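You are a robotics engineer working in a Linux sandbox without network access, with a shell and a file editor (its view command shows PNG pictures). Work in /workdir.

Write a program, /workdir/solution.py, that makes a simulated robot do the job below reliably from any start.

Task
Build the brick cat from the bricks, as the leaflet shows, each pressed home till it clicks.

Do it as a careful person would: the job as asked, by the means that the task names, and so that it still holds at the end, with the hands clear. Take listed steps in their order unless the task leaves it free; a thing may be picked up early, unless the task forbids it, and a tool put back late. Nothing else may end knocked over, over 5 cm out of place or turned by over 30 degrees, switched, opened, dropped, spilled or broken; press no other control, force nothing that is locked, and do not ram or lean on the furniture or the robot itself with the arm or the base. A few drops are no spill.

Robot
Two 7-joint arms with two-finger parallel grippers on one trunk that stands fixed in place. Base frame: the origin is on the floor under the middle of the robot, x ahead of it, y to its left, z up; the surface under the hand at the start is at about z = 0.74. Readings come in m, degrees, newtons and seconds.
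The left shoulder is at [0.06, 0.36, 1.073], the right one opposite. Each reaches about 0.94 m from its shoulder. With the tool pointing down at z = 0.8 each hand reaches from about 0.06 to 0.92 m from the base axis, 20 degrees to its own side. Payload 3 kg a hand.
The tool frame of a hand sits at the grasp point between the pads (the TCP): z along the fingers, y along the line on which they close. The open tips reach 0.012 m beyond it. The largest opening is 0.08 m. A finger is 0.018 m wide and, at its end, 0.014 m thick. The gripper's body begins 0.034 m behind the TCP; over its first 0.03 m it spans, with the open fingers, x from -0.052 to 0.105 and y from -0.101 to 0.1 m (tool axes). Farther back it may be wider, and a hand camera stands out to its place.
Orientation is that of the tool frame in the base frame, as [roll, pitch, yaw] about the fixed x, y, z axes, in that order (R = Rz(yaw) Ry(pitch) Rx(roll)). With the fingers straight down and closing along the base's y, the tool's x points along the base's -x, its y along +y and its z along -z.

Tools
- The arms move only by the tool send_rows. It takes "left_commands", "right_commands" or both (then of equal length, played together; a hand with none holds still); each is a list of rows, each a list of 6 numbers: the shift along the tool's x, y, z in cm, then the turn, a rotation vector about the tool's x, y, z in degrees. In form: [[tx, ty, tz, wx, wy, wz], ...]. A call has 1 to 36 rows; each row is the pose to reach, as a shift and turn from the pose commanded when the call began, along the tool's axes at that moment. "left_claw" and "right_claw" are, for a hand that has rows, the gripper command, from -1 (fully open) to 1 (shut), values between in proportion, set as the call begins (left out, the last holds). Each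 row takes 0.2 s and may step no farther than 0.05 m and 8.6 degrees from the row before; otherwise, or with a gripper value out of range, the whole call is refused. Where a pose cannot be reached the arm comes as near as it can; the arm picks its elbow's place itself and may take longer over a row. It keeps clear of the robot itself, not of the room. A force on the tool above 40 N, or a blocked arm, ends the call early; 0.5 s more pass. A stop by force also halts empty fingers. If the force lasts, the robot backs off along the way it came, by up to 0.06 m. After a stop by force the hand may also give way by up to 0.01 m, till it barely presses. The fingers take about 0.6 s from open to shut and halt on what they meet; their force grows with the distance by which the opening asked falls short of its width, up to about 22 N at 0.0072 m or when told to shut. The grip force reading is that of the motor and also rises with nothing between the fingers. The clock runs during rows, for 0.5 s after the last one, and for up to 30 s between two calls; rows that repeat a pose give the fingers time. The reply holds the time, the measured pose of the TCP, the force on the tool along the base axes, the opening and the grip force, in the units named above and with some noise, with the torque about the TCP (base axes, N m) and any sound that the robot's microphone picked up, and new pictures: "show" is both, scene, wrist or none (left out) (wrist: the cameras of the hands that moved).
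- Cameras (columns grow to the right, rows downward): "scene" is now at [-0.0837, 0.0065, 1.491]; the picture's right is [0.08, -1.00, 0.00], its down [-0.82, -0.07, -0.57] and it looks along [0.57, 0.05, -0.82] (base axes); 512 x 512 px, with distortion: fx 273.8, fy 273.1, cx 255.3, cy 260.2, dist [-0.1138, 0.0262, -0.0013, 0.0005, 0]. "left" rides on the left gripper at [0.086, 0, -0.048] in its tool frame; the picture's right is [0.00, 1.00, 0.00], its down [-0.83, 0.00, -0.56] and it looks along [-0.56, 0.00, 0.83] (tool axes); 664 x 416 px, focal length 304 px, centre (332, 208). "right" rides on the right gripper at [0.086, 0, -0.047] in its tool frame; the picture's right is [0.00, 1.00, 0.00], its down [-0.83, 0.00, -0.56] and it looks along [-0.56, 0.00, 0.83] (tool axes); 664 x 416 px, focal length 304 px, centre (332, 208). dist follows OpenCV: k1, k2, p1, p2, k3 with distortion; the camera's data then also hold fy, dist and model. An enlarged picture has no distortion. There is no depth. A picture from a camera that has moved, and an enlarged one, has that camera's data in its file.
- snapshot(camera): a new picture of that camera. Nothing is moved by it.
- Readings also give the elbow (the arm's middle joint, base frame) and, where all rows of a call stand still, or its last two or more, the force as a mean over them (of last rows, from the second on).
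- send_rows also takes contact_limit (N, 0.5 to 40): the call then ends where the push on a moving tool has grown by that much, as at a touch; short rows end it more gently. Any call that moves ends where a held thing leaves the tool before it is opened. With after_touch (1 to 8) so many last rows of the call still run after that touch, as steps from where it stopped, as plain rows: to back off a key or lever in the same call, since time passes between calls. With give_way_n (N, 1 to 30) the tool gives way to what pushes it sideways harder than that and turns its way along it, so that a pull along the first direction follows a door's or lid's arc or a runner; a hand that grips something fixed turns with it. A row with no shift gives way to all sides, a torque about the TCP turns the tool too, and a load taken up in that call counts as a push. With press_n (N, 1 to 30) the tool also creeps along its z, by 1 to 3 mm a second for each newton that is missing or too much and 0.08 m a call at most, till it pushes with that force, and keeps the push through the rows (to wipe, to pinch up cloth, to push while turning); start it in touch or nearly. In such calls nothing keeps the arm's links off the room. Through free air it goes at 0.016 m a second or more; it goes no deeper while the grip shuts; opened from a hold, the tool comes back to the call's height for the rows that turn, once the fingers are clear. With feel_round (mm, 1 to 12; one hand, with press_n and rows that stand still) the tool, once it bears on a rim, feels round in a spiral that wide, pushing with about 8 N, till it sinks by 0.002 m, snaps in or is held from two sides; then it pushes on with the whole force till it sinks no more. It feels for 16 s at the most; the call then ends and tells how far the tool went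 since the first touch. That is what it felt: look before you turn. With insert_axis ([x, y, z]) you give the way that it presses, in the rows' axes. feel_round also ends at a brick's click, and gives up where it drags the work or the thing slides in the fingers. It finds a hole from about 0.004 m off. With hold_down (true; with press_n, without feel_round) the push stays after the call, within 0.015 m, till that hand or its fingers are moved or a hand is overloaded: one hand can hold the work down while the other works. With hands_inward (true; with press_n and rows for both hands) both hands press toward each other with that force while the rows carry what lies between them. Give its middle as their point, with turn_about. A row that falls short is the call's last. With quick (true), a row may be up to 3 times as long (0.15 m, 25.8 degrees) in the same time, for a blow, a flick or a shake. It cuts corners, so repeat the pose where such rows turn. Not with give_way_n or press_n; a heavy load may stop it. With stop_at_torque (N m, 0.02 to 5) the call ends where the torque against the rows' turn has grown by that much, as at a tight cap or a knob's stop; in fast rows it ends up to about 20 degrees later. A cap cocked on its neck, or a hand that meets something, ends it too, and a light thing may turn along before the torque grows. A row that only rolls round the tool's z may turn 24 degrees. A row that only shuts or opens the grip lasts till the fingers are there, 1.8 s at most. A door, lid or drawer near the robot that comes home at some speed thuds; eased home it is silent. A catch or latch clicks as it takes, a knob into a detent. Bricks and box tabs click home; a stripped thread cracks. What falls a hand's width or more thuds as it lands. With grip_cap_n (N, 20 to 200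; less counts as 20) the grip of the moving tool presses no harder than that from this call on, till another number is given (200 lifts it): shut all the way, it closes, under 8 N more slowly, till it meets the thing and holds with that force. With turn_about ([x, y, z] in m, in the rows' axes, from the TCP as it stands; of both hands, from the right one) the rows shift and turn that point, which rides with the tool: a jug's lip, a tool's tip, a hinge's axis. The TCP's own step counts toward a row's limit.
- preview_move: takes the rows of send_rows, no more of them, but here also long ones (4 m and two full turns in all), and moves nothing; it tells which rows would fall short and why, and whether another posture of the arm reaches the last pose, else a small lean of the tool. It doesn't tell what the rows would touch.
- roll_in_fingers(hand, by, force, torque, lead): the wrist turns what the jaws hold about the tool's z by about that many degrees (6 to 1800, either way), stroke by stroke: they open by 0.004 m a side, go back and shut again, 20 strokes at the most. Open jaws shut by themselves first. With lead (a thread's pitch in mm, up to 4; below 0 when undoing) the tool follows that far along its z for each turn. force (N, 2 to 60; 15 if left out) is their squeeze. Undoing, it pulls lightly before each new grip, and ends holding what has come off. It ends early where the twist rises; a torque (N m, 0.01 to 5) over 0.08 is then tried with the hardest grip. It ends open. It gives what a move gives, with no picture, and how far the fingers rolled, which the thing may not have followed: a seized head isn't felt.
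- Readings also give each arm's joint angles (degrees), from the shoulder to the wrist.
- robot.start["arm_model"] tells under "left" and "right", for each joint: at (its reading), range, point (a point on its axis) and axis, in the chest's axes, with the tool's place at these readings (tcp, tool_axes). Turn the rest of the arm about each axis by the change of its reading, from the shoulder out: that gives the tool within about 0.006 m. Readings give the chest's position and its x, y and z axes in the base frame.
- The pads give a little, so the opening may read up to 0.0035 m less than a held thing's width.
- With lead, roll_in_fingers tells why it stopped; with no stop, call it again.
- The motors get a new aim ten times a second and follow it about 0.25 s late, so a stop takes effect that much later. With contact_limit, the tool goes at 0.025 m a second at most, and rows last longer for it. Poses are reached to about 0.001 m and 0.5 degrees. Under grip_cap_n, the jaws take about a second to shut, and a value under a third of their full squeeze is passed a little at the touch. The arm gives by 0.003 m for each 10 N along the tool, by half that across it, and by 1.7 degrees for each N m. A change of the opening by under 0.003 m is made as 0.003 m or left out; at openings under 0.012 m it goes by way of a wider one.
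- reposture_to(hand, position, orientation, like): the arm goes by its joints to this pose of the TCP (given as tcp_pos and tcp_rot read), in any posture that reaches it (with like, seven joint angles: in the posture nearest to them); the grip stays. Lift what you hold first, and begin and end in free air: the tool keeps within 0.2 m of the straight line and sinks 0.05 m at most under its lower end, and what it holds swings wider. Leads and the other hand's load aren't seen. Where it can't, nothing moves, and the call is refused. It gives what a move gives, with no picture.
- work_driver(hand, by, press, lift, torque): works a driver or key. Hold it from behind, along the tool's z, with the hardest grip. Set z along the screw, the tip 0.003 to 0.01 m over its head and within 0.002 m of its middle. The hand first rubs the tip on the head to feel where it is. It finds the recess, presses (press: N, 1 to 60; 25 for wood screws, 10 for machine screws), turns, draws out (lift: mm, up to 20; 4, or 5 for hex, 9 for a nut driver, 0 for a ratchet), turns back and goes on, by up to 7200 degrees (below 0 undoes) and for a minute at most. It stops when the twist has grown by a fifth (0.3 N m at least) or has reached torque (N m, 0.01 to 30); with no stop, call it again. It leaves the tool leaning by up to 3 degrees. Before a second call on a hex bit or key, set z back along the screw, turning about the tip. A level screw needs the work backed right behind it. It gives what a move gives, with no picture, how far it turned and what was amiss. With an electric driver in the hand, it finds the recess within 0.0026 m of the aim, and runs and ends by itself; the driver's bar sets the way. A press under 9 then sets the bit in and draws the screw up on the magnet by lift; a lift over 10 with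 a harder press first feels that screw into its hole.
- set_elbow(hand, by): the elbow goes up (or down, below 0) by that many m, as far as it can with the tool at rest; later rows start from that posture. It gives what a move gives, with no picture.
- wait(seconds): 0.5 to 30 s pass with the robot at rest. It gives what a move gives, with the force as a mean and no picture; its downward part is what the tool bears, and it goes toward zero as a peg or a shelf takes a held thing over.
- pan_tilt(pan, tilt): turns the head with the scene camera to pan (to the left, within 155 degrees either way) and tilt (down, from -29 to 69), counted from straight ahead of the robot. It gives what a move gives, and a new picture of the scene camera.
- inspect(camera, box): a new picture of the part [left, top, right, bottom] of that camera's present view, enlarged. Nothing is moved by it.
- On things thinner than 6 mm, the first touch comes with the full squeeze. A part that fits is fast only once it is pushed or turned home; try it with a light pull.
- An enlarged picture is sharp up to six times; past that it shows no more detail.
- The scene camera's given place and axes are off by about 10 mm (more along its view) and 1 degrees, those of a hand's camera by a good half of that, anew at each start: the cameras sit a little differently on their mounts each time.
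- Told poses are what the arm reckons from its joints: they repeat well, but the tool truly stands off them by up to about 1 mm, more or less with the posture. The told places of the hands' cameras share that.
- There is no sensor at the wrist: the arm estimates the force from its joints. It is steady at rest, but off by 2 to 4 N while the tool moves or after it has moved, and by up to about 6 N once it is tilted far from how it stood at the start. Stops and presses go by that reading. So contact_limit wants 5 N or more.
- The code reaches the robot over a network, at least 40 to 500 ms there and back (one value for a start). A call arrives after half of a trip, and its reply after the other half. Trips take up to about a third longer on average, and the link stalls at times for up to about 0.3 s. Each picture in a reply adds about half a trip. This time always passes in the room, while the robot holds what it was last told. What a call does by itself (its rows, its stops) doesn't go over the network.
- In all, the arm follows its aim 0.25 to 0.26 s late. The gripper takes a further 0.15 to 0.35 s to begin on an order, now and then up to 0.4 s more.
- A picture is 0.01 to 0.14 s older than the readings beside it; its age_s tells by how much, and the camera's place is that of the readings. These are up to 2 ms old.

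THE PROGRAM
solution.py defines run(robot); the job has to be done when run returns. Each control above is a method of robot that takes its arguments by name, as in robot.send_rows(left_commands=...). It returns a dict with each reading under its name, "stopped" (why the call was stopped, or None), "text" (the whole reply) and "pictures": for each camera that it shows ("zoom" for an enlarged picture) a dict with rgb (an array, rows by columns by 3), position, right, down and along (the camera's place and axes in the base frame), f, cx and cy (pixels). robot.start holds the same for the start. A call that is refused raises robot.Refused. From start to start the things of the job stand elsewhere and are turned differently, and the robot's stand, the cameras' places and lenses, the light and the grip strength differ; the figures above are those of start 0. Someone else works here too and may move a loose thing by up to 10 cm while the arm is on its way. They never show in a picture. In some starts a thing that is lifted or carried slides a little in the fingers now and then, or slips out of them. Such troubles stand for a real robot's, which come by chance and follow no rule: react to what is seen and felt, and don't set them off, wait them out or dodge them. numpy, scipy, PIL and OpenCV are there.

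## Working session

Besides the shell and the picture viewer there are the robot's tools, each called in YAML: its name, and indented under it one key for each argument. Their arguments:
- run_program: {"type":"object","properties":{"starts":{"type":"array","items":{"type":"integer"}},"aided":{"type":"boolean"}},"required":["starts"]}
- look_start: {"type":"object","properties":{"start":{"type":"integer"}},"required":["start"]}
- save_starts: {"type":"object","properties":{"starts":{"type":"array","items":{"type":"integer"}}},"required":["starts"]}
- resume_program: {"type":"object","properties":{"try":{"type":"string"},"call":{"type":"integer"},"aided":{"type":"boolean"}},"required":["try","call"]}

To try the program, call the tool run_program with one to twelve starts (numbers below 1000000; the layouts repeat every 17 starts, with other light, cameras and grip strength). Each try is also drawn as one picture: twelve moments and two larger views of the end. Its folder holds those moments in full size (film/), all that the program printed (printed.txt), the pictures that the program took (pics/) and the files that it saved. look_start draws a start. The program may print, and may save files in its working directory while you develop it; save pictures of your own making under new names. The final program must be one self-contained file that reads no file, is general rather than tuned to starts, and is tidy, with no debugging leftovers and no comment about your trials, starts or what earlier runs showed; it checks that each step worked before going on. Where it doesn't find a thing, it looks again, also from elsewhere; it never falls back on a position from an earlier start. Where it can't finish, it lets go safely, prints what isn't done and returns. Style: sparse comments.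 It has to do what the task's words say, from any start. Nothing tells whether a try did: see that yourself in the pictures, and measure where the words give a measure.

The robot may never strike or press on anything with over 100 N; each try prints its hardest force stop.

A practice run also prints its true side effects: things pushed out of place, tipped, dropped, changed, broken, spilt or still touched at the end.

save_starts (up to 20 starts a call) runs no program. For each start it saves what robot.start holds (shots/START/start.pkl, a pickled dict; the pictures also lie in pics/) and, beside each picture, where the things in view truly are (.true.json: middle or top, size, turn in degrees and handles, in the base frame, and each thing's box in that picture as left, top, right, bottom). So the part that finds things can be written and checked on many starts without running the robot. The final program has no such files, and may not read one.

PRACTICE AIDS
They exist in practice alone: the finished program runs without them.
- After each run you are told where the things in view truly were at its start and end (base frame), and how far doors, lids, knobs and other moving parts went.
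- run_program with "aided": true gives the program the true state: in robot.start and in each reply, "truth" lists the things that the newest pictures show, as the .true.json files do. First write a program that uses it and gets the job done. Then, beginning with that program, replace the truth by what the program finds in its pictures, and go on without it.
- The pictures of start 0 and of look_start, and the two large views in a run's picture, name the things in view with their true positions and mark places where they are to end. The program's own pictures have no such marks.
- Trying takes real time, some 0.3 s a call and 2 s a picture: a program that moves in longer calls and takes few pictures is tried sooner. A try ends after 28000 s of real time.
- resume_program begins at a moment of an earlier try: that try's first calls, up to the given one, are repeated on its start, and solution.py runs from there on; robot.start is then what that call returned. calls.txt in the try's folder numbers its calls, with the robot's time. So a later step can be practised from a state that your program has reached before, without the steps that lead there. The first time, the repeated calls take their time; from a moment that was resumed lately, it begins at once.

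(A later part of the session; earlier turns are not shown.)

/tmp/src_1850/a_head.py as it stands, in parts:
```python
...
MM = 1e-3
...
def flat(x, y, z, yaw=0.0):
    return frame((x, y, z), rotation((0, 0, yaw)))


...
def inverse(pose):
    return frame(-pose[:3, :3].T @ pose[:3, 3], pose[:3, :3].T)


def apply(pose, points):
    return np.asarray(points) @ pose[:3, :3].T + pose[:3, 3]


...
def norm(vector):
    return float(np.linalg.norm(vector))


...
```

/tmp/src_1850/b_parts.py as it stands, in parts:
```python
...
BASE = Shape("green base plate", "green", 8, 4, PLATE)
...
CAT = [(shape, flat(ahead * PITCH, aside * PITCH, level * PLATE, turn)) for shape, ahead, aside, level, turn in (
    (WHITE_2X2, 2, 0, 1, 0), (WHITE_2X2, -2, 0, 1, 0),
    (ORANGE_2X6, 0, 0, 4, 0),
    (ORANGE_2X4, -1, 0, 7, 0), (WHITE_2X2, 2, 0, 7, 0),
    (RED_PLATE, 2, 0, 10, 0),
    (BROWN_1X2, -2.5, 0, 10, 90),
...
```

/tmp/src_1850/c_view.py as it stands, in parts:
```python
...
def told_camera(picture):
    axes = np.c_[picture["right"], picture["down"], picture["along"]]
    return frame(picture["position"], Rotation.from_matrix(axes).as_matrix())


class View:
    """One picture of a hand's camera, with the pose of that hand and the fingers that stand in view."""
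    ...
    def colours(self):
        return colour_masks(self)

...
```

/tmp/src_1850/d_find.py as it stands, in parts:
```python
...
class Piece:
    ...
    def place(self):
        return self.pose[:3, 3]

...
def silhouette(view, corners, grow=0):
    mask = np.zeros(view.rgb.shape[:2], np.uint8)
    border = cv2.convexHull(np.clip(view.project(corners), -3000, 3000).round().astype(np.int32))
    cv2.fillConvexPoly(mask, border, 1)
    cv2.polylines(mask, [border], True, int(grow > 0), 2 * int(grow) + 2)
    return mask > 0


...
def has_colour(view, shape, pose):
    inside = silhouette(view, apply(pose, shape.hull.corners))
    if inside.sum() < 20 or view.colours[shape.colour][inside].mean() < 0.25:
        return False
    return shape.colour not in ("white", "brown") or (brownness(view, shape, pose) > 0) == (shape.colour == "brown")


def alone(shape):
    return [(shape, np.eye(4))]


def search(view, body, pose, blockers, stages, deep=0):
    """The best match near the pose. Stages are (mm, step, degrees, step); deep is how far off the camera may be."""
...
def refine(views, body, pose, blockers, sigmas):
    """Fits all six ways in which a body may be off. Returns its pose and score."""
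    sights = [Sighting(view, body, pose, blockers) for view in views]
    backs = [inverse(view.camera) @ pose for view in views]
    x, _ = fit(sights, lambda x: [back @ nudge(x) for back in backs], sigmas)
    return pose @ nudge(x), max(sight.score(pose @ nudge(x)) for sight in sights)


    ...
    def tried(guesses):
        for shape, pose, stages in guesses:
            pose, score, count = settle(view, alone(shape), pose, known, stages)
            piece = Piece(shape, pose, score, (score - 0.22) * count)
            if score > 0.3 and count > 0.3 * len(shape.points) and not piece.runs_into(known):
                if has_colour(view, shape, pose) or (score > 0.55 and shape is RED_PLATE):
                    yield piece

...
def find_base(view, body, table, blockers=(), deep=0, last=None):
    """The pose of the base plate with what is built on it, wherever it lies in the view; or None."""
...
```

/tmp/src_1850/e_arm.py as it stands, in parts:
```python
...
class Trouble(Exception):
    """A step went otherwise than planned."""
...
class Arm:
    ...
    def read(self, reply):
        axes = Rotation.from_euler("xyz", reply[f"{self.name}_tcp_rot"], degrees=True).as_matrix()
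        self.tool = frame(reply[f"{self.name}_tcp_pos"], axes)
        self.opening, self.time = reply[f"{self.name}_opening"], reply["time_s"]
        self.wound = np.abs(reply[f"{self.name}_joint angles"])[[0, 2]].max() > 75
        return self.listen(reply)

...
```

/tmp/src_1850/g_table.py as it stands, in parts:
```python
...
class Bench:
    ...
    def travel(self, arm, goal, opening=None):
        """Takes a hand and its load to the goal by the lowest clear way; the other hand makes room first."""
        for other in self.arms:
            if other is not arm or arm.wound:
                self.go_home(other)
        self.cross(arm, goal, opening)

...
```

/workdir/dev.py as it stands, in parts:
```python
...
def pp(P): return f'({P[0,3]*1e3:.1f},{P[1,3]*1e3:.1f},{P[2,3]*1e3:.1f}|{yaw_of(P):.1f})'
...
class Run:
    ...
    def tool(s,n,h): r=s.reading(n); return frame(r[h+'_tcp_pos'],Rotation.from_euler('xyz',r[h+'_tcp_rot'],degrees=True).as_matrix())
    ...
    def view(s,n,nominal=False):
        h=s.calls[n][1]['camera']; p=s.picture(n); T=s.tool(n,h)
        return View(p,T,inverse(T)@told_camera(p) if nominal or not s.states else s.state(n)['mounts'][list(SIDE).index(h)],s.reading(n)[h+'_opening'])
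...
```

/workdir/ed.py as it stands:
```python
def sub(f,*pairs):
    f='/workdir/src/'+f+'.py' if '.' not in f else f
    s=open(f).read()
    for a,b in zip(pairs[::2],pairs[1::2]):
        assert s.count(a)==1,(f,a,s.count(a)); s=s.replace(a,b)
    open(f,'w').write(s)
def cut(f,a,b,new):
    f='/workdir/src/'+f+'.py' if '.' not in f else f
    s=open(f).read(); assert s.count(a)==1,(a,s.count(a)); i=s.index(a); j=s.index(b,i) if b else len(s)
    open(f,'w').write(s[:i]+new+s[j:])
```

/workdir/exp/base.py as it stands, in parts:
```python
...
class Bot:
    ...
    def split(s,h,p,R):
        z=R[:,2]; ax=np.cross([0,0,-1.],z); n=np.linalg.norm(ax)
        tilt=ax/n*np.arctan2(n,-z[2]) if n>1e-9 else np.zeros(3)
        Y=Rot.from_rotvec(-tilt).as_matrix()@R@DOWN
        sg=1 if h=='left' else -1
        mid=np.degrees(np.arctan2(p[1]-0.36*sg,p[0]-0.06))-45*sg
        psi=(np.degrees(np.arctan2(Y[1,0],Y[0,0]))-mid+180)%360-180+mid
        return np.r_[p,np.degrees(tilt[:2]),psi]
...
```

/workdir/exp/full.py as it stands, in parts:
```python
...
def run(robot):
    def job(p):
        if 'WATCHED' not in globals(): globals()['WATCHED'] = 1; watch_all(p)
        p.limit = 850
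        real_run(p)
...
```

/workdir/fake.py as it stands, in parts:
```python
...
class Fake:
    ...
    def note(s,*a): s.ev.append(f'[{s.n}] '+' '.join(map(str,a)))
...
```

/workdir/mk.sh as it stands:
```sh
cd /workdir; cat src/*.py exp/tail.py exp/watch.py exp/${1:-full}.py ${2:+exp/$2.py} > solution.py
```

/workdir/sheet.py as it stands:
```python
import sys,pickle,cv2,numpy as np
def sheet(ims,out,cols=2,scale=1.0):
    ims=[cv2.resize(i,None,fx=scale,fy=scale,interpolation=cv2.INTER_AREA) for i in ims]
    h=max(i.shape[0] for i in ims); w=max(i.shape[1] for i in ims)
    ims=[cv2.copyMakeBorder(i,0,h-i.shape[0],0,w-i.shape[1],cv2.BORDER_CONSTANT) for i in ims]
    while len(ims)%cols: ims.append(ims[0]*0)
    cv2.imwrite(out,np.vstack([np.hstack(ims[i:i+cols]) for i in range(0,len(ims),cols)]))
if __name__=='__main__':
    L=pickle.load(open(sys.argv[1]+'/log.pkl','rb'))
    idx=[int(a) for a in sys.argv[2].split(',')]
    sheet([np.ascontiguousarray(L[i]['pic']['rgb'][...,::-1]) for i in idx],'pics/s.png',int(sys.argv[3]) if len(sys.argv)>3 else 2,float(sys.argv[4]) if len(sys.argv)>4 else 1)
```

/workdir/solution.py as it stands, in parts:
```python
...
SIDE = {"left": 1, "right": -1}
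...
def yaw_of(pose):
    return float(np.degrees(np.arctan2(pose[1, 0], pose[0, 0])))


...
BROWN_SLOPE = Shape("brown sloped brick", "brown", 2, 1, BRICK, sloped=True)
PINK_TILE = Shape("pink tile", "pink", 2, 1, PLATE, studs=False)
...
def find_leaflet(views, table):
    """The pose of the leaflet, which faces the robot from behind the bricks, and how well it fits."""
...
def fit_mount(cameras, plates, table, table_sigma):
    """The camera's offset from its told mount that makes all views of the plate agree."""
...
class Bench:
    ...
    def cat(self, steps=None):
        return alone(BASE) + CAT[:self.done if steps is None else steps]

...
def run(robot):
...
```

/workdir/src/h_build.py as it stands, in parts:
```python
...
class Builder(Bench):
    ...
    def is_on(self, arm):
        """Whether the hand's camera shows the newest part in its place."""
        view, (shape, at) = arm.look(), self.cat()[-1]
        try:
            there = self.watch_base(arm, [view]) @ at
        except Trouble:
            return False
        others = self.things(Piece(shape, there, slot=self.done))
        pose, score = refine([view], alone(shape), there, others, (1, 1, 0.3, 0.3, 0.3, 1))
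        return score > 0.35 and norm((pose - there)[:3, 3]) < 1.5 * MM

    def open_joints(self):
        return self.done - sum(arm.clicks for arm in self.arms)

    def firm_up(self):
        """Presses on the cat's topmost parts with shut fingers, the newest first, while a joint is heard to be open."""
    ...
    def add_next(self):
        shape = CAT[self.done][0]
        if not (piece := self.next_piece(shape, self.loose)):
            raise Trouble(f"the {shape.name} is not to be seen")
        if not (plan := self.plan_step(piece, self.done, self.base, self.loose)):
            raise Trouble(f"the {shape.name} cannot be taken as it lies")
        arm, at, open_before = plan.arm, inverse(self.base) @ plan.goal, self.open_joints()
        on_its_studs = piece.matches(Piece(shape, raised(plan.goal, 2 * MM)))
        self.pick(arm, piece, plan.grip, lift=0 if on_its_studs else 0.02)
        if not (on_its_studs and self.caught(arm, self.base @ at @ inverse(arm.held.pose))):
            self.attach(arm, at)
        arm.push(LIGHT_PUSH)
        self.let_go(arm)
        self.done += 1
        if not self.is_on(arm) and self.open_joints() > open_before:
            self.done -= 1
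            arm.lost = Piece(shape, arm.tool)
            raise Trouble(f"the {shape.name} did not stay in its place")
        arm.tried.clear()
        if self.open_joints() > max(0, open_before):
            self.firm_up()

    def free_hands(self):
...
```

```bash
cd /workdir && cat > t33.py <<'EOF'
from dev import *
import re
def judge(view,base,done,blockers=()):
    body=alone(BASE)+CAT[:done]; shape,at=CAT[done-1]
    pose=search(view,body,base,blockers,((5,1,3,1),)); pose,s0=refine([view],body,pose,blockers,(3,3,2,.02,.02,2))
    there=pose@at; others=[(s,pose@a) for s,a in body[:-1]]+list(blockers)
    p,score=refine([view],alone(shape),there,others,(1,1,.3,.3,.3,1))
    ins=silhouette(view,apply(there,shape.hull.corners))
    return score,norm((p-there)[:3,3])/MM,view.colours[shape.colour][ins].mean() if ins.any() else -1,has_colour(view,shape,there)
if __name__=='__main__':
  for d in sys.argv[1:]:
    r=Run(os.path.basename(d)); L=open(d+'/log.txt').read().split('\n'); out=[];neg=[]
    for l in L:
        if m:=re.match(r'\[(\d+)\] is_on \d+s (\w+)',l):
            n=int(m[1]); k=max(k for k in r.states if k<n); st=r.states[k]
            s,dv,c,h=judge(r.view(n),st['base'],st['done']+1); out.append(f"{st['done']}:{s:.2f}/{c:.2f}{'' if h else '!'}{'' if m[2]=='True' else 'F'}")
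    print(os.path.basename(d)[-3:],' '.join(out),flush=True)
EOF
(OMP_NUM_THREADS=1 python t33.py $(ls -d runs/035_* | head -6) > /tmp/a.txt 2>&1 & OMP_NUM_THREADS=1 python t33.py $(ls -d runs/035_* | tail -6) > /tmp/b.txt 2>&1; wait); cat /tmp/a.txt /tmp/b.txt
cat > t34.py <<'EOF'
from t33 import *
for name,done,op in (('452_right',11,.038),('454_right',11,0),('407_left',10,.07),('505_left',12,.022)):
    p=json.load(open(f'runs/037_start706/pics/{name}.json')); p['rgb']=cv2.imread(f'runs/037_start706/pics/{name}.png')[...,::-1]
    r=Run('035_start510'); h=name.split('_')[1]; n=1 if h=='left' else 2
    mount=inverse(r.tool(n,h))@told_camera(r.calls[n][2]['pictures'][h]); v=View(p,told_camera(p)@inverse(mount),mount,op)
    b=find_base(v,alone(BASE)+CAT[:10],.74,deep=18,last=flat(.683,-.019,.74,-73)); b,s=refine([v],alone(BASE)+CAT[:10],b,(),(5,5,5,2,2,2)); b,s=refine([v],alone(BASE)+CAT[:10],b,(),(5,5,5,2,2,2))
    print(name,pp(b),round(s,2),judge(v,b,done))
EOF
python t34.py
```

```text
508 0:0.92/1.00 1:0.92/1.00 2:0.78/0.78 3:0.69/0.87 4:0.80/0.99 5:0.81/0.97 6:0.69/0.48 7:0.86/0.83 8:0.87/1.00 9:0.66/0.86 10:0.90/0.85 11:0.69/0.86 12:0.85/0.86
510 0:0.85/1.00 1:0.95/1.00 2:0.89/0.97 3:0.82/0.97 4:0.81/0.68! 5:0.79/0.99 6:0.79/0.80 7:0.82/0.93 8:0.95/1.00 9:0.81/0.92 10:0.85/0.97 11:0.80/0.98 12:0.78/0.90
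612 0:0.74/0.99 1:0.79/0.94 2:0.80/0.81 3:0.82/0.79 4:0.73/0.64! 5:0.80/0.99 6:0.66/0.88 7:0.84/0.71 8:0.89/1.00 9:0.83/0.85 10:0.84/0.59 11:0.74/0.99 12:0.77/0.92
616 0:0.91/0.99 1:0.84/1.00 2:0.83/0.73 3:0.79/0.68 4:0.80/0.65! 5:0.78/0.98 6:0.76/0.47 7:0.85/0.94 8:0.91/1.00 9:0.79/0.85 10:0.87/0.61 11:0.91/0.81 12:0.79/0.92
619 0:0.87/0.96 1:0.95/1.00 2:0.90/0.90 3:0.89/0.91 4:0.90/0.99 5:0.76/0.99 6:0.86/0.54 7:0.89/0.87 8:0.91/1.00 9:0.87/0.88 10:1.00/0.49 11:0.92/0.84 12:0.92/0.79
620 0:0.88/1.00 1:0.86/1.00 2:0.80/0.95 3:0.79/0.95 4:0.74/0.66! 5:0.68/0.98 6:0.68/0.52 7:0.78/0.91 8:0.83/1.00 9:0.73/0.92 10:0.89/1.00 11:0.71/0.97 12:0.75/0.85
624 0:0.97/1.00 1:0.77/0.99 2:0.78/0.87 3:0.77/0.85 4:0.86/0.68! 5:0.86/0.98 6:0.71/0.58 7:0.89/0.81 8:0.98/1.00 9:0.81/0.91 10:0.78/0.95 11:0.66/0.97 12:0.74/0.93
626 0:0.94/1.00 1:0.87/1.00 2:0.82/0.84 3:0.80/0.80 4:0.79/0.66! 5:0.76/0.97 6:0.76/0.82 7:0.81/0.83 8:0.91/1.00 9:0.82/0.89 10:0.85/0.94 11:0.89/0.89 12:0.71/0.95
627 0:0.94/1.00 1:0.94/1.00 2:0.74/0.79 3:0.87/0.90 4:0.81/0.99 5:0.77/0.97 6:0.67/0.43 7:0.84/0.71 8:0.86/1.00 9:0.69/0.85 10:0.88/0.98 11:0.67/0.87 12:0.75/0.87
628 0:0.88/1.00 1:0.94/1.00 2:0.84/0.96 3:0.80/0.96 4:0.95/0.99 5:0.82/0.98 6:0.76/0.53 7:0.88/0.91 8:0.88/1.00 9:0.85/0.91 10:0.92/0.53 11:0.85/0.78 12:0.92/0.80
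629 0:0.76/1.00 1:0.89/1.00 2:0.80/0.91 3:0.78/0.92 4:0.80/0.66! 5:0.76/0.99 6:0.74/0.70 7:0.79/0.87 8:0.87/1.00 9:0.77/0.90 10:0.80/0.45 11:0.74/0.97 12:0.73/0.89
630 0:0.90/1.00 1:0.90/0.98 2:0.84/0.81 3:0.77/0.85 4:0.91/0.99 5:0.78/1.00 6:0.79/0.94 7:0.83/0.95 8:0.94/1.00 9:0.85/0.89 10:0.77/0.69 11:0.91/0.92 12:0.80/0.90
452_right (692.6,-7.1,738.2|-73.5) 0.69 (0.3514887782524876, 0.19532970948688827, np.float64(0.0), False)
454_right (692.5,-7.3,737.7|-73.5) 0.64 (0.3670766904411066, 0.6461953767955964, np.float64(0.0), False)
407_left (691.9,-20.0,735.3|-73.8) 0.71 (0.782926167996161, 0.48353867988600774, np.float64(0.8497497112052368), True)
505_left (685.5,-22.8,735.4|-73.6) 0.59 (0.8215219414698552, 0.2765681424776777, np.float64(0.6843109203624225), np.True_)
```

```bash
cd /workdir && cat > t35.py <<'EOF'
from t33 import *
pos={};neg={}
for d in sys.argv[1:]:
    try: r=Run(os.path.basename(d))
    except Exception: continue
    for l in open(d+'/log.txt').read().split('\n'):
      try:
        if m:=re.match(r'\[(\d+)\] is_on \d+s (\w+)',l):
            n=int(m[1]); st=r.states[max(k for k in r.states if k<n)]
            s,dv,c,h=judge(r.view(n),st['base'],st['done']+1); pos.setdefault(st['done'],[]).append((s,c,dv))
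            if s<.58 or c<.35: print('weak',os.path.basename(d),n,st['done'],round(s,2),round(c,2),m[2],flush=True)
        if m:=re.match(r'\[(\d+)\] sight ',l):
            n=int(m[1]); st=r.states[n]; v=r.view(n-1); hd=[h for h in st['held'] if h][0]
            s,dv,c,h=judge(v,st['base'],st['done']+1,[(SN[hd[0]],v.tool@hd[1])]); neg.setdefault(st['done'],[]).append((s,c,dv))
      except Exception as e: print('err',d,l[:30],repr(e)[:60])
for k in sorted(pos): print(k,len(pos[k]),'pos min',np.min(pos[k],axis=0)[:2],'neg max',np.max(neg.get(k,[(0,0,0)]),axis=0)[:2])
EOF
ls -d runs/0{28,29,30,31}_* | wc -l; (OMP_NUM_THREADS=1 timeout 200 python t35.py runs/031_* > /tmp/a.txt 2>&1 & OMP_NUM_THREADS=1 timeout 200 python t35.py $(ls -d runs/0{28,29,30}_* | head -14) > /tmp/b.txt 2>&1; wait); cat /tmp/a.txt /tmp/b.txt
```

```text
26
weak 031_start431 422 10 0.84 0.31 True
weak 031_start435 517 10 0.66 0.1 True
weak 031_start436 498 12 0.55 0.96 True
0 11 pos min [0.72 0.86] neg max [0.22 0.87]
1 11 pos min [0.75 0.84] neg max [0.19 0.85]
2 11 pos min [0.75 0.64] neg max [0.36 0.8 ]
3 11 pos min [0.65 0.62] neg max [0.25 0.94]
4 11 pos min [0.76 0.5 ] neg max [0.27 0.4 ]
5 11 pos min [0.65 0.96] neg max [0.21 0.1 ]
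6 11 pos min [0.62 0.44] neg max [0.26 0.58]
7 11 pos min [0.76 0.62] neg max [0.3  0.49]
8 11 pos min [0.82 1.  ] neg max [0.39 0.69]
9 11 pos min [0.74 0.8 ] neg max [0.08 0.56]
10 11 pos min [0.66 0.1 ] neg max [0.47 0.02]
11 11 pos min [0.74 0.64] neg max [0.34 0.44]
12 10 pos min [0.55 0.56] neg max [0.29 0.33]
0 12 pos min [0.68 0.99] neg max [0.3  0.89]
1 12 pos min [0.7  0.96] neg max [0.13 0.48]
2 13 pos min [0.7  0.85] neg max [0.23 0.72]
3 12 pos min [0.65 0.81] neg max [0.26 0.95]
4 12 pos min [0.74 0.58] neg max [0.35 0.45]
5 12 pos min [0.67 0.97] neg max [0.24 0.06]
6 11 pos min [0.61 0.53] neg max [0.3  0.56]
7 11 pos min [0.71 0.62] neg max [0.27 0.53]
8 11 pos min [0.85 0.99] neg max [0.54 0.81]
9 11 pos min [0.73 0.86] neg max [0.13 0.55]
10 11 pos min [0.68 0.65] neg max [0.49 0.01]
11 11 pos min [0.73 0.83] neg max [0.5  0.39]
12 11 pos min [0.65 0.72] neg max [0.66 0.76]
```

```bash
cd /workdir && cat > /tmp/e5.py <<'EOF'
from ed import *
sub('h_build','''        return score > 0.35 and norm((pose - there)[:3, 3]) < 1.5 * MM
''','''        coloured = view.colours[shape.colour][silhouette(view, apply(there, shape.hull.corners))]
        return score > 0.55 and coloured.sum() > 0.08 * coloured.size and norm((pose - there)[:3, 3]) < 1.5 * MM

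    def confirm(self, arm, open_before):
        """Counts the newest part as loose again if it was neither heard to click nor is seen in its place."""
        if not self.is_on(arm) and self.open_joints() > open_before:
            self.done -= 1
            arm.lost = Piece(CAT[self.done][0], arm.tool)
            raise Trouble(f"the {arm.lost.shape.name} did not stay in its place")
''','''        if not self.is_on(arm) and self.open_joints() > open_before:
            self.done -= 1
            arm.lost = Piece(shape, arm.tool)
            raise Trouble(f"the {shape.name} did not stay in its place")
        arm.tried.clear()
        if self.open_joints() > max(0, open_before):
            self.firm_up()
''','''        self.confirm(arm, open_before)
        arm.tried.clear()
        if self.open_joints() > max(0, open_before):
            vantage, opening = arm.tool, arm.opening
            self.firm_up()
            if self.open_joints() > open_before:
                self.travel(arm, vantage, opening)
                self.confirm(arm, open_before)
''')
EOF
PYTHONPATH=. python /tmp/e5.py; sed -n 1,200p fake.py
```

```text
"""Rough offline stand-in for the robot: kinematic, painter's rendering. usage: python fake.py LAYOUT [seed] [opts] ; runs ./solution.py"""
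import sys,json,time,os
exec(open(os.environ.get('SOL','/workdir/solution.py')).read())
cv2.setNumThreads(1)
SH={'green base plate':BASE,'white two-by-two brick':WHITE_2X2,'white one-by-two brick':WHITE_1X2,'orange two-by-six brick':ORANGE_2X6,'orange two-by-four brick':ORANGE_2X4,'orange two-by-three brick':ORANGE_2X3,'red two-by-two building plate':RED_PLATE,'brown one-by-two brick':BROWN_1X2,'brown one-by-two sloped brick':BROWN_SLOPE,'pink one-by-two building tile':PINK_TILE}
COL=dict(green=(25,120,45),white=(225,222,210),orange=(225,110,25),red=(170,20,18),brown=(75,38,18),pink=(235,150,175))
NOM=frame((.086,0,-.048),Rotation.from_euler('zyx',[90,-34.22,0],degrees=True).as_matrix())
def layout(s):
    T={}
    for c in ('scene','left','right'):
        for t in json.load(open(f'/workdir/shots/{s%17}/pics/000_{c}.true.json'))['things']: T[t['name'],tuple(t['centre'])]=t
    lf=json.load(open('/workdir/leaflets.json')).get(str(s%17),[1.0,0,-90])
    return [Piece(SH[t['name']],flat(*t['centre'][:2],.74,t['yaw'])) for t in T.values() if t['name'] in SH], flat(lf[0],lf[1],.74,lf[2])@flat(0,-.09,0)
class Fake:
    class Refused(Exception): pass
    def __init__(s,lay,seed=0,slide=0,drop=0,move=0):
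        s.rng=np.random.default_rng(seed); s.pieces,s.leaflet=layout(lay); s.base=s.pieces[0]; s.cat={}; s.t=0; s.n=0; s.pics=0; s.ev=[]
        s.slide,s.drop,s.moves=slide,drop,move
        s.tool={h:frame((.55,.25*k,1.03),tool_axes(0)) for h,k in SIDE.items()}; s.op={h:.08 for h in SIDE}; s.held={h:None for h in SIDE}; s.F=0
        s.mount={h:NOM@nudge(np.r_[s.rng.normal(0,[3,3,7]),s.rng.normal(0,.3,3)]) for h in SIDE}; s.start=s.reply()
    def note(s,*a): s.ev.append(f'[{s.n}] '+' '.join(map(str,a)))
    def reply(s,stopped=None,text=''):
        r={'stopped':stopped,'text':text,'heard':text[7:],'time_s':s.t,'chest position':[0,0,1.073],'pictures':{}}
        for h in SIDE:
            r[h+'_tcp_pos']=list(s.tool[h][:3,3].round(4)); r[h+'_tcp_rot']=list(Rotation.from_matrix(s.tool[h][:3,:3]).as_euler('xyz',degrees=True).round(1)); r[h+'_opening']=s.op[h]; r[h+'_wrist_force']=[0,0,0.]; r[h+'_joint angles']=[0.]*7
        return r
    def render(s,h,f,cx,cy):
        C=s.tool[h]@s.mount[h]; B=inverse(C); eye=C[:3,3]; im=np.zeros((832,1328,3),np.uint8); im[:]=(95,125,155); L=np.array([.3,.5,.8])
        def poly(P,c):
            q=apply(B,P)
            if (q[:,2]>.01).all(): cv2.fillConvexPoly(im,cv2.convexHull(np.rint(np.clip((q[:,:2]/q[:,2:]*f+(cx,cy))*2-.5,-2e4,2e4)*16).astype(np.int32)),[float(x) for x in c],cv2.LINE_8,4)
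        def solid(so,P,c):
            for pl in so.planes:
                pts=apply(P,so.corners[np.abs(so.corners@pl[:3]+pl[3])<1e-6]); n=P[:3,:3]@pl[:3]
                if n@(eye-pts[0])>0: poly(pts,np.array(c)*(.62+.38*n@L))
        at=lambda a,u:apply(s.leaflet,[a*.21,u*.0965,u*.265])
        for a0,a1,u0,u1,c in [(a,a+.25,u,u+.25,(210,205,195)) for a in np.arange(-1,1,.25) for u in np.arange(0,1,.25)]+[(a-.004,a+.004,.03,.89,(40,40,40)) for a in (-.48,0,.48)]+[(-.96,.96,u-.003,u+.003,(40,40,40)) for u in (.317,.61,.895)]: poly(np.array([at(a0,u0),at(a1,u0),at(a1,u1),at(a0,u1)]),c)
        an=np.arange(24)*np.pi/12; ring=np.c_[np.cos(an),np.sin(an),0*an]
        for p in sorted(s.pieces,key=lambda p:(round(p.place[2],2),-norm(p.place-eye))):
            c=np.array(COL[p.shape.colour]); solid(p.shape.solid,p.pose,c)
            for st in sorted(p.shape.studs,key=lambda st:-norm(apply(p.pose,[*st,0])-eye)):
                top=apply(p.pose,np.r_[st,p.shape.top]+STUD_RADIUS*ring)
                poly(np.vstack([top,apply(p.pose,np.r_[st,p.shape.height]+STUD_RADIUS*ring)]),c*.6); poly(top,np.minimum(c*1.1+10,255)); poly(apply(p.pose,np.r_[st,p.shape.top]+STUD_BORE*ring),c*.45)
        for so in finger_solids(s.op[h]+.001): solid(so,s.tool[h],(50,50,52))
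        im=cv2.GaussianBlur(cv2.resize(im,(664,416),interpolation=cv2.INTER_AREA),(0,0),.6)+s.rng.normal(0,2,(416,664,3)); T=s.tool[h]@NOM; s.pics+=1
        return dict(rgb=np.clip(im,0,255).astype(np.uint8),position=T[:3,3],right=T[:3,0],down=T[:3,1],along=T[:3,2],f=f,cx=cx,cy=cy)
    def snapshot(s,camera): s.n+=1; return dict(text='',pictures={camera:s.render(camera,303.9,332,208)})
    def inspect(s,camera,box):
        s.n+=1; assert 0<=box[0]<box[2]<=664 and 0<=box[1]<box[3]<=416,box
        k=664/(box[2]-box[0]); return dict(text='',pictures={'zoom':s.render(camera,303.9*k,(332-box[0])*k,(208-box[1])*k)})
    def wait(s,seconds): s.n+=1; s.t+=seconds; return s.reply()
    def put(s,p,P):
        p.pose=P
        if p is s.base or p in s.cat:
            if p in s.cat: s.base.pose=P@inverse(s.cat[p])
            for q,at in s.cat.items(): q.pose=s.base.pose@at
    def gap(s,h,T):
        g=s.held[h]; own=[g[0]] if g else []
        if g and (g[0] is s.base or g[0] in s.cat): own=[s.base,*s.cat]
        R=Room(.74,[(p.shape,p.pose) for p in s.pieces if p not in own]+[(LEAFLET,s.leaflet)]); pts=R.near(T,.2)
        d=[so.distance(pts).min(initial=1) for so in finger_solids(s.op[h])]+[min(so.distance(pts).min(initial=1) for so in HAND)]+[min(apply(T,so.corners)[:,2].min() for so in finger_solids(s.op[h])+HAND)-.74]
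        if g: P=T@g[1]; d+=[apply(P,g[0].shape.solid.corners)[:,2].min()-.74+.0002,g[0].shape.solid.distance(R.near(P,.12)).min(initial=1)]
        return min(d),int(np.argmin(d))
    def free(s,p,around,far):
        for _ in range(99):
            a=s.rng.uniform(0,7); P=flat(*(around[:2]+s.rng.uniform(.3,1)*far*np.array([np.cos(a),np.sin(a)])),.74,yaw_of(p.pose)+s.rng.normal(0,20))
            if Room(.74,[(q.shape,q.pose) for q in s.pieces if q is not p and not(p is s.base and q in s.cat)]+[(LEAFLET,s.leaflet)]).gap(p.shape,P)>.004 and .54<P[0,3]<.88 and -.33<P[1,3]<.42 and s.base.shape.hull.distance(apply(inverse(s.base.pose),P[:3,3]))>(-1 if p is s.base else .01): return P
            far*=1.02
        return flat(*p.place[:2],.74,yaw_of(p.pose))
    def send_rows(s,contact_limit=None,press_n=None,feel_round=None,insert_axis=None,turn_about=None,grip_cap_n=None,**kw):
        s.n+=1; h='left' if 'left_commands' in kw else 'right'; rows=np.array(kw[h+'_commands']); T0=s.tool[h]; s.t+=.5+.2*len(rows); assert len(rows)<=36
        d=np.diff(np.vstack([np.zeros(6),rows]),axis=0)
        P=[T0]+[T0@frame(r[:3]/100,rotation(r[3:])) for r in rows]
        if np.linalg.norm(d[:,:3],axis=1).max()>5 or max(norm(turn_of(inverse(a)@b)) for a,b in itertools.pairwise(P))>8.6: raise s.Refused('step')
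        if h+'_claw' in kw:
            op=(1-kw[h+'_claw'])*.04; g=s.held[h]
            if g and op>s.op[h]+.001:
                s.held[h]=None; p=g[0]
                if p not in s.cat:
                    if p.place[2]>.745: s.note('LET FALL',p.shape.name,p.place); s.put(p,s.free(p,p.place,.05))
                    else: s.put(p,flat(*p.place[:2],.74,yaw_of(p.pose)))
            if not s.held[h]:
                for p in s.pieces if op<s.op[h] else ():
                    q=apply(inverse(T0)@p.pose,np.vstack([p.shape.skin,p.shape.inner])); q=q[(abs(q[:,0])<.009)&(q[:,2]<TIP)&(abs(q[:,1])<s.op[h]/2+.001)]
                    if len(q) and np.ptp(q[:,1])>op:
                        H=inverse(T0)@p.pose; k=np.abs(H[1,:2]).argmax(); ax=H[:3,k]*np.sign(H[1,k]); c=np.cross(ax,[0,1,0]); H[:3,:3]=rotation(np.degrees(c/max(norm(c),1e-9)*np.arcsin(norm(c))))@H[:3,:3]
                        H[1,3]=0; s.held[h]=(p,H); op=p.shape.size[k]-.001; s.put(p,T0@H); break
                s.op[h]=op
        if press_n:
            g=s.held[h]
            if not g: return s.reply()
            p=g[0]
            if p in s.cat: return s.reply()
            rad=np.abs(rows[:,:2]).max()/100
            for sh,at in CAT[:len(s.cat)+2]:
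                for G in turns_of(sh,s.base.pose@at) if sh is p.shape else ():
                    e=inverse(G)@p.pose
                    if press_n<5 and norm(e[:2,3])<.009 and norm(turn_of(e))<9 and e[2,3]<.012:
                        hit=abs(norm(e[:2,3])-rad)<.0007 or norm(e[:2,3])<.0007; s.tool[h]=(raised(G,.0029) if hit else raised(p.pose,.0042-e[2,3]))@inverse(g[1]); p.pose=s.tool[h]@g[1]; return s.reply()
                    if norm(e[:2,3])<.0007 and norm(turn_of(e))<3 and e[2,3]<.012:
                        s.note('click',sh.name,np.round(e[:3,3]*1e3,2),np.round(turn_of(e),2)); s.tool[h]=G@inverse(g[1]); p.pose=G; s.cat[p]=inverse(s.base.pose)@G; return s.reply('sank' if feel_round else None,'heard: click')
            s.note('no click'); return s.reply()
        P[-1]=P[-1]@nudge(np.r_[s.rng.normal(0,.2,3),s.rng.normal(0,.05,3)])
        sh=np.array([.06,.36*SIDE[h],1.073]); q=apply(inverse(P[-1]),sh)
        if np.hypot(norm(q[:2])-.088,q[2]+.207)>.715: s.note('OUT OF REACH',P[-1][:3,3])
        for a,b in itertools.pairwise(P):
            n=int(norm((b-a)[:3,3])/(.0004 if contact_limit else .006))+1; rv=turn_of(inverse(a)@b); last=s.gap(h,s.tool[h])[0]
            for i in range(1,n+1):
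                T=frame(a[:3,3]+(b-a)[:3,3]*i/n,a[:3,:3]@rotation(rv*i/n)); gp,k=s.gap(h,T) if T[2,3]<1.0 else (1,0)
                if gp<-.0004 and gp<last-1e-4 and not(s.held[h] and s.held[h][0] in s.cat):
                    if not contact_limit or k==4 or k<4: s.note('HIT',h,k,T[:3,3].round(3),contact_limit)
                    return s.reply('force')
                s.tool[h]=T; g=s.held[h]
                if g: s.put(g[0],T@g[1])
            if g and g[0].place[2]>.748 and g[0] not in s.cat and norm((b-a)[:3,3])>.005:
                if s.rng.random()<s.drop: s.note('drop',g[0].shape.name); s.held[h]=None; s.op[h]=0; s.put(g[0],s.free(g[0],g[0].place,.04))
                elif s.rng.random()<s.slide: x=s.rng.normal(0,1,3)*(2,0,5); s.note('slide',x.round(1)); s.held[h]=(g[0],nudge([x[0],0,s.rng.uniform(0,2),0,x[2],0])@g[1]); s.put(g[0],T@s.held[h][1])
            if not g and s.moves and b[2,3]<a[2,3]-.005:
                for p in s.pieces[1:]:
                    if p not in s.cat and norm(p.place[:2]-T[:2,3])<.03 and .79<T[2,3]<.85 and s.rng.random()<s.moves: s.put(p,s.free(p,p.place,.1)); s.note('moved',p.shape.name,p.place)
        return s.reply()
if __name__=='__main__':
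    opts=dict((k,float(v)) for k,v in (a.split('=') for a in sys.argv[2:])); seed=int(opts.pop('seed',0))
    for lay in map(int,sys.argv[1].split(',')):
        r=Fake(lay,seed+lay,**opts); b0=r.base.pose.copy(); t=time.time(); os.makedirs(f'/tmp/fake{lay}',exist_ok=True); os.chdir(f'/tmp/fake{lay}')
        if 'LOG' in globals(): LOG.clear()
        run(r); open('events.txt','w').write('\n'.join(r.ev)+'\n')
        print(f'== {lay}: built {len(r.cat)} calls {r.n} pics {r.pics} sim {r.t:.0f}s real {time.time()-t:.0f}s base moved {norm(r.base.place-b0[:3,3])*1e3:.0f}',[e for e in r.ev if not any(w in e for w in ('] click','slide','moved'))][:6],flush=True)
```

```bash
cd /workdir && cat src/*.py > solution.py && cat > t36.py <<'EOF'
import sys
mode,lay=sys.argv[1],int(sys.argv[2])
src=open('/workdir/fake.py').read().split("if __name__")[0]; exec(src)
class F(Fake):
    armed=True; pending=None; presses=0
    def send_rows(s,**kw):
        r=Fake.send_rows(s,**kw)
        if s.armed and 'click' in r['heard'] and len(s.cat)==11:
            s.armed=False; r['heard']=r['text']=''; s.pending=list(s.cat)[-1]
        p=s.pending
        if p and not any(g and g[0] is p for g in s.held.values()):
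            s.presses+=bool(kw.get('press_n'))
            if mode=='release' or (mode=='firm' and s.presses>1):
                del s.cat[p]; p.pose=flat(*apply(s.base.pose,(.1,.01,0))[:2],.74,yaw_of(p.pose)); s.pending=None; s.note('FELL')
        return r
r=F(lay,3); t=time.time(); run(r); print(mode,'built',len(r.cat),r.n,round(time.time()-t),[e for e in r.ev if '] click' not in e][:8])
EOF
(OMP_NUM_THREADS=1 timeout 330 python t36.py release 9 > /tmp/a.txt 2>&1 & OMP_NUM_THREADS=1 timeout 330 python t36.py firm 2 > /tmp/b.txt 2>&1; wait); cat /tmp/a.txt /tmp/b.txt; awk 'length>120{print FILENAME": "FNR}' solution.py
```

```text
(no output)
```

```bash
cd /workdir && python - <<'EOF'
s=open('t36.py').read()
s=s.replace("r=F(lay,3); t=time.time(); run(r)","""r=F(lay,3); t=time.time()
for sh,at in CAT[:10]:
    p=[q for q in r.pieces if q.shape is sh and q not in r.cat][0]; r.cat[p]=at; p.pose=r.base.pose@at
init=Builder.__init__
def init2(b,robot):
    init(b,robot); b.done=10; b.arms[0].clicks=10; b.base=r.base.pose.copy(); b.leaflet=r.leaflet; b.calibrated=True
    for a in b.arms: a.mount=r.mount[a.name]
    b.loose=[Piece(q.shape,q.pose.copy(),tone=.2) for q in r.pieces[1:] if q not in r.cat]
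Builder.__init__=init2
for n in ('add_next','confirm','is_on','firm_up','survey','prepare','find_dropped','bring_out'):
    def wrap_(f,n=n):
        def g(b,*a,**k):
            print(f'{time.time()-t:.0f} > {n} done {b.done} open {b.open_joints()}',flush=True); x=f(b,*a,**k)
            if x is not None: print('   ',x,flush=True)
            return x
        return g
    setattr(Builder,n,wrap_(getattr(Builder,n)))
run(r)""")
open('t36.py','w').write(s)
EOF
(OMP_NUM_THREADS=1 timeout 170 python -u t36.py release 9 > /tmp/a.txt 2>&1 & OMP_NUM_THREADS=1 timeout 170 python -u t36.py firm 2 > /tmp/b.txt 2>&1; wait); cat /tmp/a.txt; echo; cat /tmp/b.txt
```

```text
3 > survey done 10 open 0
3 > prepare done 10 open 0
4 > add_next done 10 open 0
5 > confirm done 11 open 1
5 > is_on done 11 open 1
    False
With 10 of 13 parts on: the pink tile did not stay in its place.
8 > survey done 10 open 0
9 > find_dropped done 10 open 0
17 > prepare done 10 open 0
17 > bring_out done 10 open 0
26 > survey done 10 open 0
27 > find_dropped done 10 open 0
35 > bring_out done 10 open 0
43 > survey done 10 open 0
43 > find_dropped done 10 open 0
51 > bring_out done 10 open 0
With 10 of 13 parts on: the fingers did not close well on the orange 2x4 brick.
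63 > survey done 10 open 0
63 > prepare done 10 open 0
64 > bring_out done 10 open 0
72 > survey done 10 open 0
73 > find_dropped done 10 open 0
81 > bring_out done 10 open 0
89 > survey done 10 open 0
90 > find_dropped done 10 open 0
97 > bring_out done 10 open 0
With 10 of 13 parts on: the fingers did not close well on the orange 2x4 brick.
108 > survey done 10 open 0
108 > prepare done 10 open 0
108 > bring_out done 10 open 0
116 > survey done 10 open 0
116 > find_dropped done 10 open 0
124 > bring_out done 10 open 0
132 > survey done 10 open 0
132 > find_dropped done 10 open 0
140 > bring_out done 10 open 0
With 10 of 13 parts on: the fingers did not close well on the orange 2x4 brick.
150 > survey done 10 open 0
150 > prepare done 10 open 0
150 > bring_out done 10 open 0
158 > survey done 10 open 0
158 > find_dropped done 10 open 0
166 > bring_out done 10 open 0

4 > survey done 10 open 0
4 > prepare done 10 open 0
4 > bring_out done 10 open 0
10 > survey done 10 open 0
10 > bring_out done 10 open 0
15 > survey done 10 open 0
15 > add_next done 10 open 0
17 > confirm done 11 open 1
17 > is_on done 11 open 1
    True
17 > firm_up done 11 open 1
20 > confirm done 11 open 1
20 > is_on done 11 open 1
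    False
With 10 of 13 parts on: the pink tile did not stay in its place.
24 > survey done 10 open 0
24 > find_dropped done 10 open 0
38 > prepare done 10 open 0
38 > bring_out done 10 open 0
48 > survey done 10 open 0
49 > find_dropped done 10 open 0
62 > bring_out done 10 open 0
72 > survey done 10 open 0
73 > find_dropped done 10 open 0
87 > bring_out done 10 open 0
With 10 of 13 parts on: the fingers did not close well on the orange 2x4 brick.
99 > survey done 10 open 0
99 > prepare done 10 open 0
99 > bring_out done 10 open 0
107 > survey done 10 open 0
108 > find_dropped done 10 open 0
120 > bring_out done 10 open 0
128 > survey done 10 open 0
129 > find_dropped done 10 open 0
141 > bring_out done 10 open 0
With 10 of 13 parts on: the fingers did not close well on the orange 2x4 brick.
153 > survey done 10 open 0
153 > prepare done 10 open 0
153 > bring_out done 10 open 0
161 > survey done 10 open 0
162 > find_dropped done 10 open 0
```

```bash
cd /workdir && sh mk.sh && cat >> solution.py <<'EOF'

_init = Builder.__init__
def _init2(b, robot):
    _init(b, robot); b.done = 10; b.arms[0].clicks = 10; b.arms[1].lost = Piece(PINK_TILE, b.arms[1].tool)
Builder.__init__ = _init2
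EOF
sed -i 's/p.limit = 850/p.limit = 330/' solution.py; tail -14 solution.py
```

```text
    watch(p, Arm, 'rock', lambda r, arm, f: f'{off(arm)} {p.log[p.n][2].get("heard", "")}'); watch(p, Builder, 'firm_up', lambda r, b: f'open {b.open_joints()}')
    watch(p, Builder, 'work', lambda r, b: 'finished')
real_run = run
def run(robot):
    def job(p):
        if 'WATCHED' not in globals(): globals()['WATCHED'] = 1; watch_all(p)
        p.limit = 330
        real_run(p)
    harness(robot, job)

_init = Builder.__init__
def _init2(b, robot):
    _init(b, robot); b.done = 10; b.arms[0].clicks = 10; b.arms[1].lost = Piece(PINK_TILE, b.arms[1].tool)
Builder.__init__ = _init2
```

resume_program:
  try: "037_start706"
  call: 406

```text
start 706: the program ran to its end; ended at 1063 s after 100 calls; force stops 0; side effects: none; picture: runs/038_start706/film.png
truly, at the start (base frame, m): green base plate middle [0.703, -0.018, 0.745], turned -75.0 degrees; white two-by-two brick middle [0.619, -0.062, 0.752], turned 103.0 degrees; white two-by-two brick middle [0.791, 0.09, 0.752], turned 116.0 degrees; orange two-by-six brick middle [0.841, -0.159, 0.752], turned 85.0 degrees; orange two-by-four brick middle [0.744, -0.253, 0.752], turned 84.0 degrees; white two-by-two brick middle [0.811, 0.153, 0.752], turned 65.0 degrees; red two-by-two building plate middle [0.703, 0.243, 0.745], turned 86.0 degrees; brown one-by-two brick middle [0.67, -0.133, 0.752], turned 61.0 degrees; orange two-by-three brick middle [0.862, 0.293, 0.752], turned 99.0 degrees; white one-by-two brick middle [0.586, 0.175, 0.752], turned 109.0 degrees; orange two-by-four brick middle [0.723, 0.315, 0.752], turned -83.0 degrees; pink one-by-two building tile middle [0.634, -0.225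, 0.743], turned -99.0 degrees; brown one-by-two sloped brick middle [0.76, 0.206, 0.752], turned 85.0 degrees; brown one-by-two sloped brick middle [0.614, 0.099, 0.752], turned 73.0 degrees
truly, at the end (base frame, m): green base plate middle [0.689, -0.015, 0.745], turned -74.0 degrees; white two-by-two brick middle [0.698, -0.045, 0.758], turned 106.0 degrees; white two-by-two brick middle [0.68, 0.016, 0.758], turned 106.0 degrees; orange two-by-six brick middle [0.689, -0.015, 0.777], turned -74.0 degrees; orange two-by-four brick middle [0.684, 0.001, 0.797], turned 106.0 degrees; white two-by-two brick middle [0.698, -0.045, 0.797], turned 106.0 degrees; red two-by-two building plate middle [0.698, -0.045, 0.809], turned 106.0 degrees; brown one-by-two brick middle [0.678, 0.024, 0.816], turned 16.0 degrees; orange two-by-three brick middle [0.7, -0.053, 0.822], turned 106.0 degrees; white one-by-two brick middle [0.678, 0.024, 0.835], turned -164.0 degrees; orange two-by-four brick middle [0.698, -0.045, 0.841], turned -164.0 degrees; pink one-by-two building tile middle [0.721, -0.111, 0.743], turned -162.0 degrees; brown one-by-two sloped brick middle [0.76, 0.206, 0.752], turned 85.0 degrees; brown one-by-two sloped brick middle [0.614, 0.099, 0.752], turned 73.0 degrees
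With 10 of 13 parts on: the right camera's views of the base plate do not agree.
With 10 of 13 parts on: the right camera's views of the base plate do not agree.
With 10 of 13 parts on: the right camera's views of the base plate do not agree.
With 10 of 13 parts on: the right camera's views of the base plate do not agree.
With 10 of 13 parts on: the right camera's views of the base plate do not agree.
With 10 of 13 parts on: the right camera's views of the base plate do not agree.
With 10 of 13 parts on: the right camera's views of the base plate do not agree.
With 10 of 13 parts on: the right camera's views of the base plate do not agree.
Not done: still to be put on are pink tile, brown sloped brick, brown sloped brick.
```

```bash
cd /workdir && cat > t37.py <<'EOF'
from dev import *
r=Run('038_start706'); D='runs/037_start706/pics/'
fs=sorted((os.path.basename(f)[:-4] for f in glob.glob(D+'*.png') if 'zoom' not in f and 'scene' not in f),key=lambda f:int(f.split('_')[0])); fs=fs[4:]; print(fs[:14])
M={h:inverse(r.tool(n,h))@told_camera(r.calls[n][2]['pictures'][h]) for h,n in (('left',1),('right',2))}
def V(name):
    p=json.load(open(D+name+'.json')); p['rgb']=cv2.imread(D+name+'.png')[...,::-1]; h=name.split('_')[1]
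    return View(p,told_camera(p)@inverse(M[h]),M[h],.08)
table=.74; out={}
for h,names,sg in (('right',fs[2:6],4),('left',fs[6:10],1)):
    G=[]
    for n in names:
        v=V(n); P=find_base(v,alone(BASE),table,deep=18,last=flat(.703,-.018,.74,-75)); P,s=refine([v],alone(BASE),P,(),(5,5,5,2,2,2)); G.append((v.camera,inverse(v.camera)@P)); print(n,pp(P),round(s,2))
    off,P,mis=fit_mount(*zip(*G),table,sg); table=P[2,3]; out[h]=(M[h]@off).tolist(); print(h,pp(P),mis)
vs=[V(n) for n in fs[:2]]
for v,h in zip(vs,SIDE): v.camera=v.tool@np.array(out[h])
L,s=find_leaflet(vs,table); print(pp(L),s)
open('/tmp/tw.py','w').write(f'''
_init = Builder.__init__
def _init2(b, robot):
    _init(b, robot); b.done = 11; b.arms[0].clicks = 10; b.calibrated = True; b.table = {table}; b.leaflet = np.array({L.tolist()})
    b.base = flat(.689, -.015, b.table, -74); b.arms[1].width = 0.0315
    b.loose = [Piece(BROWN_SLOPE, flat(.76, .206, b.table, 85), tone=.2), Piece(BROWN_SLOPE, flat(.614, .099, b.table, 73), tone=.2)]
    for a in b.arms: a.mount = np.array({out}[a.name])
    try: b.confirm(b.arms[1], 0)
    except Trouble as e: print('confirm:', e)
Builder.__init__ = _init2
''')
EOF
python t37.py && sh mk.sh && cat /tmp/tw.py >> solution.py && sed -i 's/p.limit = 850/p.limit = 230/' solution.py && python -c "import ast;ast.parse(open('solution.py').read())"; grep -n "^\[" runs/038_start706/log.txt | tail -3 | cut -c1-120
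```

```text
['005_left', '009_right', '012_right', '014_right', '017_right', '019_right', '023_left', '026_left', '028_left', '031_left', '034_left', '044_left', '051_right', '060_right']
012_right (703.7,-26.4,738.4|-74.8) 0.77
014_right (711.7,-20.4,740.2|-74.8) 0.59
017_right (709.1,-11.9,738.2|-74.8) 0.83
019_right (702.3,-9.4,738.3|-74.9) 0.75
right (703.0,-17.9,741.0|-74.9) 1.2392386466614922
023_left (707.0,-11.2,735.2|-75.2) 0.86
026_left (710.8,-19.2,737.8|-75.3) 0.69
028_left (704.5,-24.2,735.2|-75.2) 0.81
031_left (698.4,-22.9,735.4|-75.2) 0.73
left (702.7,-17.1,740.6|-75.0) 1.6761810946437372
(934.0,40.0,740.6|-85.5) 0.2601195256839405
79:[98] get_bearings TROUBLE the right camera's views of the base plate do not agree
80:[98] work TROUBLE the right camera's views of the base plate do not agree
81:[100] real 544s cpu 141s
```

```bash
cd /workdir && cat src/*.py > solution.py && rm -rf /tmp/src_2020 && cp -r src /tmp/src_2020 && python -c "import ast;ast.parse(open('solution.py').read())" && diff /tmp/src_1850/h_build.py src/h_build.py; grep -cE "pickle|open\(|Proxy" solution.py; tail -5 solution.py; md5sum solution.py
```

```text
231c231,239
<         return score > 0.35 and norm((pose - there)[:3, 3]) < 1.5 * MM
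---
>         coloured = view.colours[shape.colour][silhouette(view, apply(there, shape.hull.corners))]
>         return score > 0.55 and coloured.sum() > 0.08 * coloured.size and norm((pose - there)[:3, 3]) < 1.5 * MM
> 
>     def confirm(self, arm, open_before):
>         """Counts the newest part as loose again if it was neither heard to click nor is seen in its place."""
>         if not self.is_on(arm) and self.open_joints() > open_before:
>             self.done -= 1
>             arm.lost = Piece(CAT[self.done][0], arm.tool)
>             raise Trouble(f"the {arm.lost.shape.name} did not stay in its place")
452,455c460
<         if not self.is_on(arm) and self.open_joints() > open_before:
<             self.done -= 1
<             arm.lost = Piece(shape, arm.tool)
<             raise Trouble(f"the {shape.name} did not stay in its place")
---
>         self.confirm(arm, open_before)
457a463
>             vantage, opening = arm.tool, arm.opening
458a465,467
>             if self.open_joints() > open_before:
>                 self.travel(arm, vantage, opening)
>                 self.confirm(arm, open_before)
0
        print("Not done: still to be put on are " + ", ".join(shape.name for shape in builder.wanted()) + ".")
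    elif builder.open_joints() > 0:
        print("Not done: all parts are on, but not all were heard to click.")
    else:
        print("The cat is built.")
6bc6ad2941619b58be86b3fe56a5827a  solution.py
```

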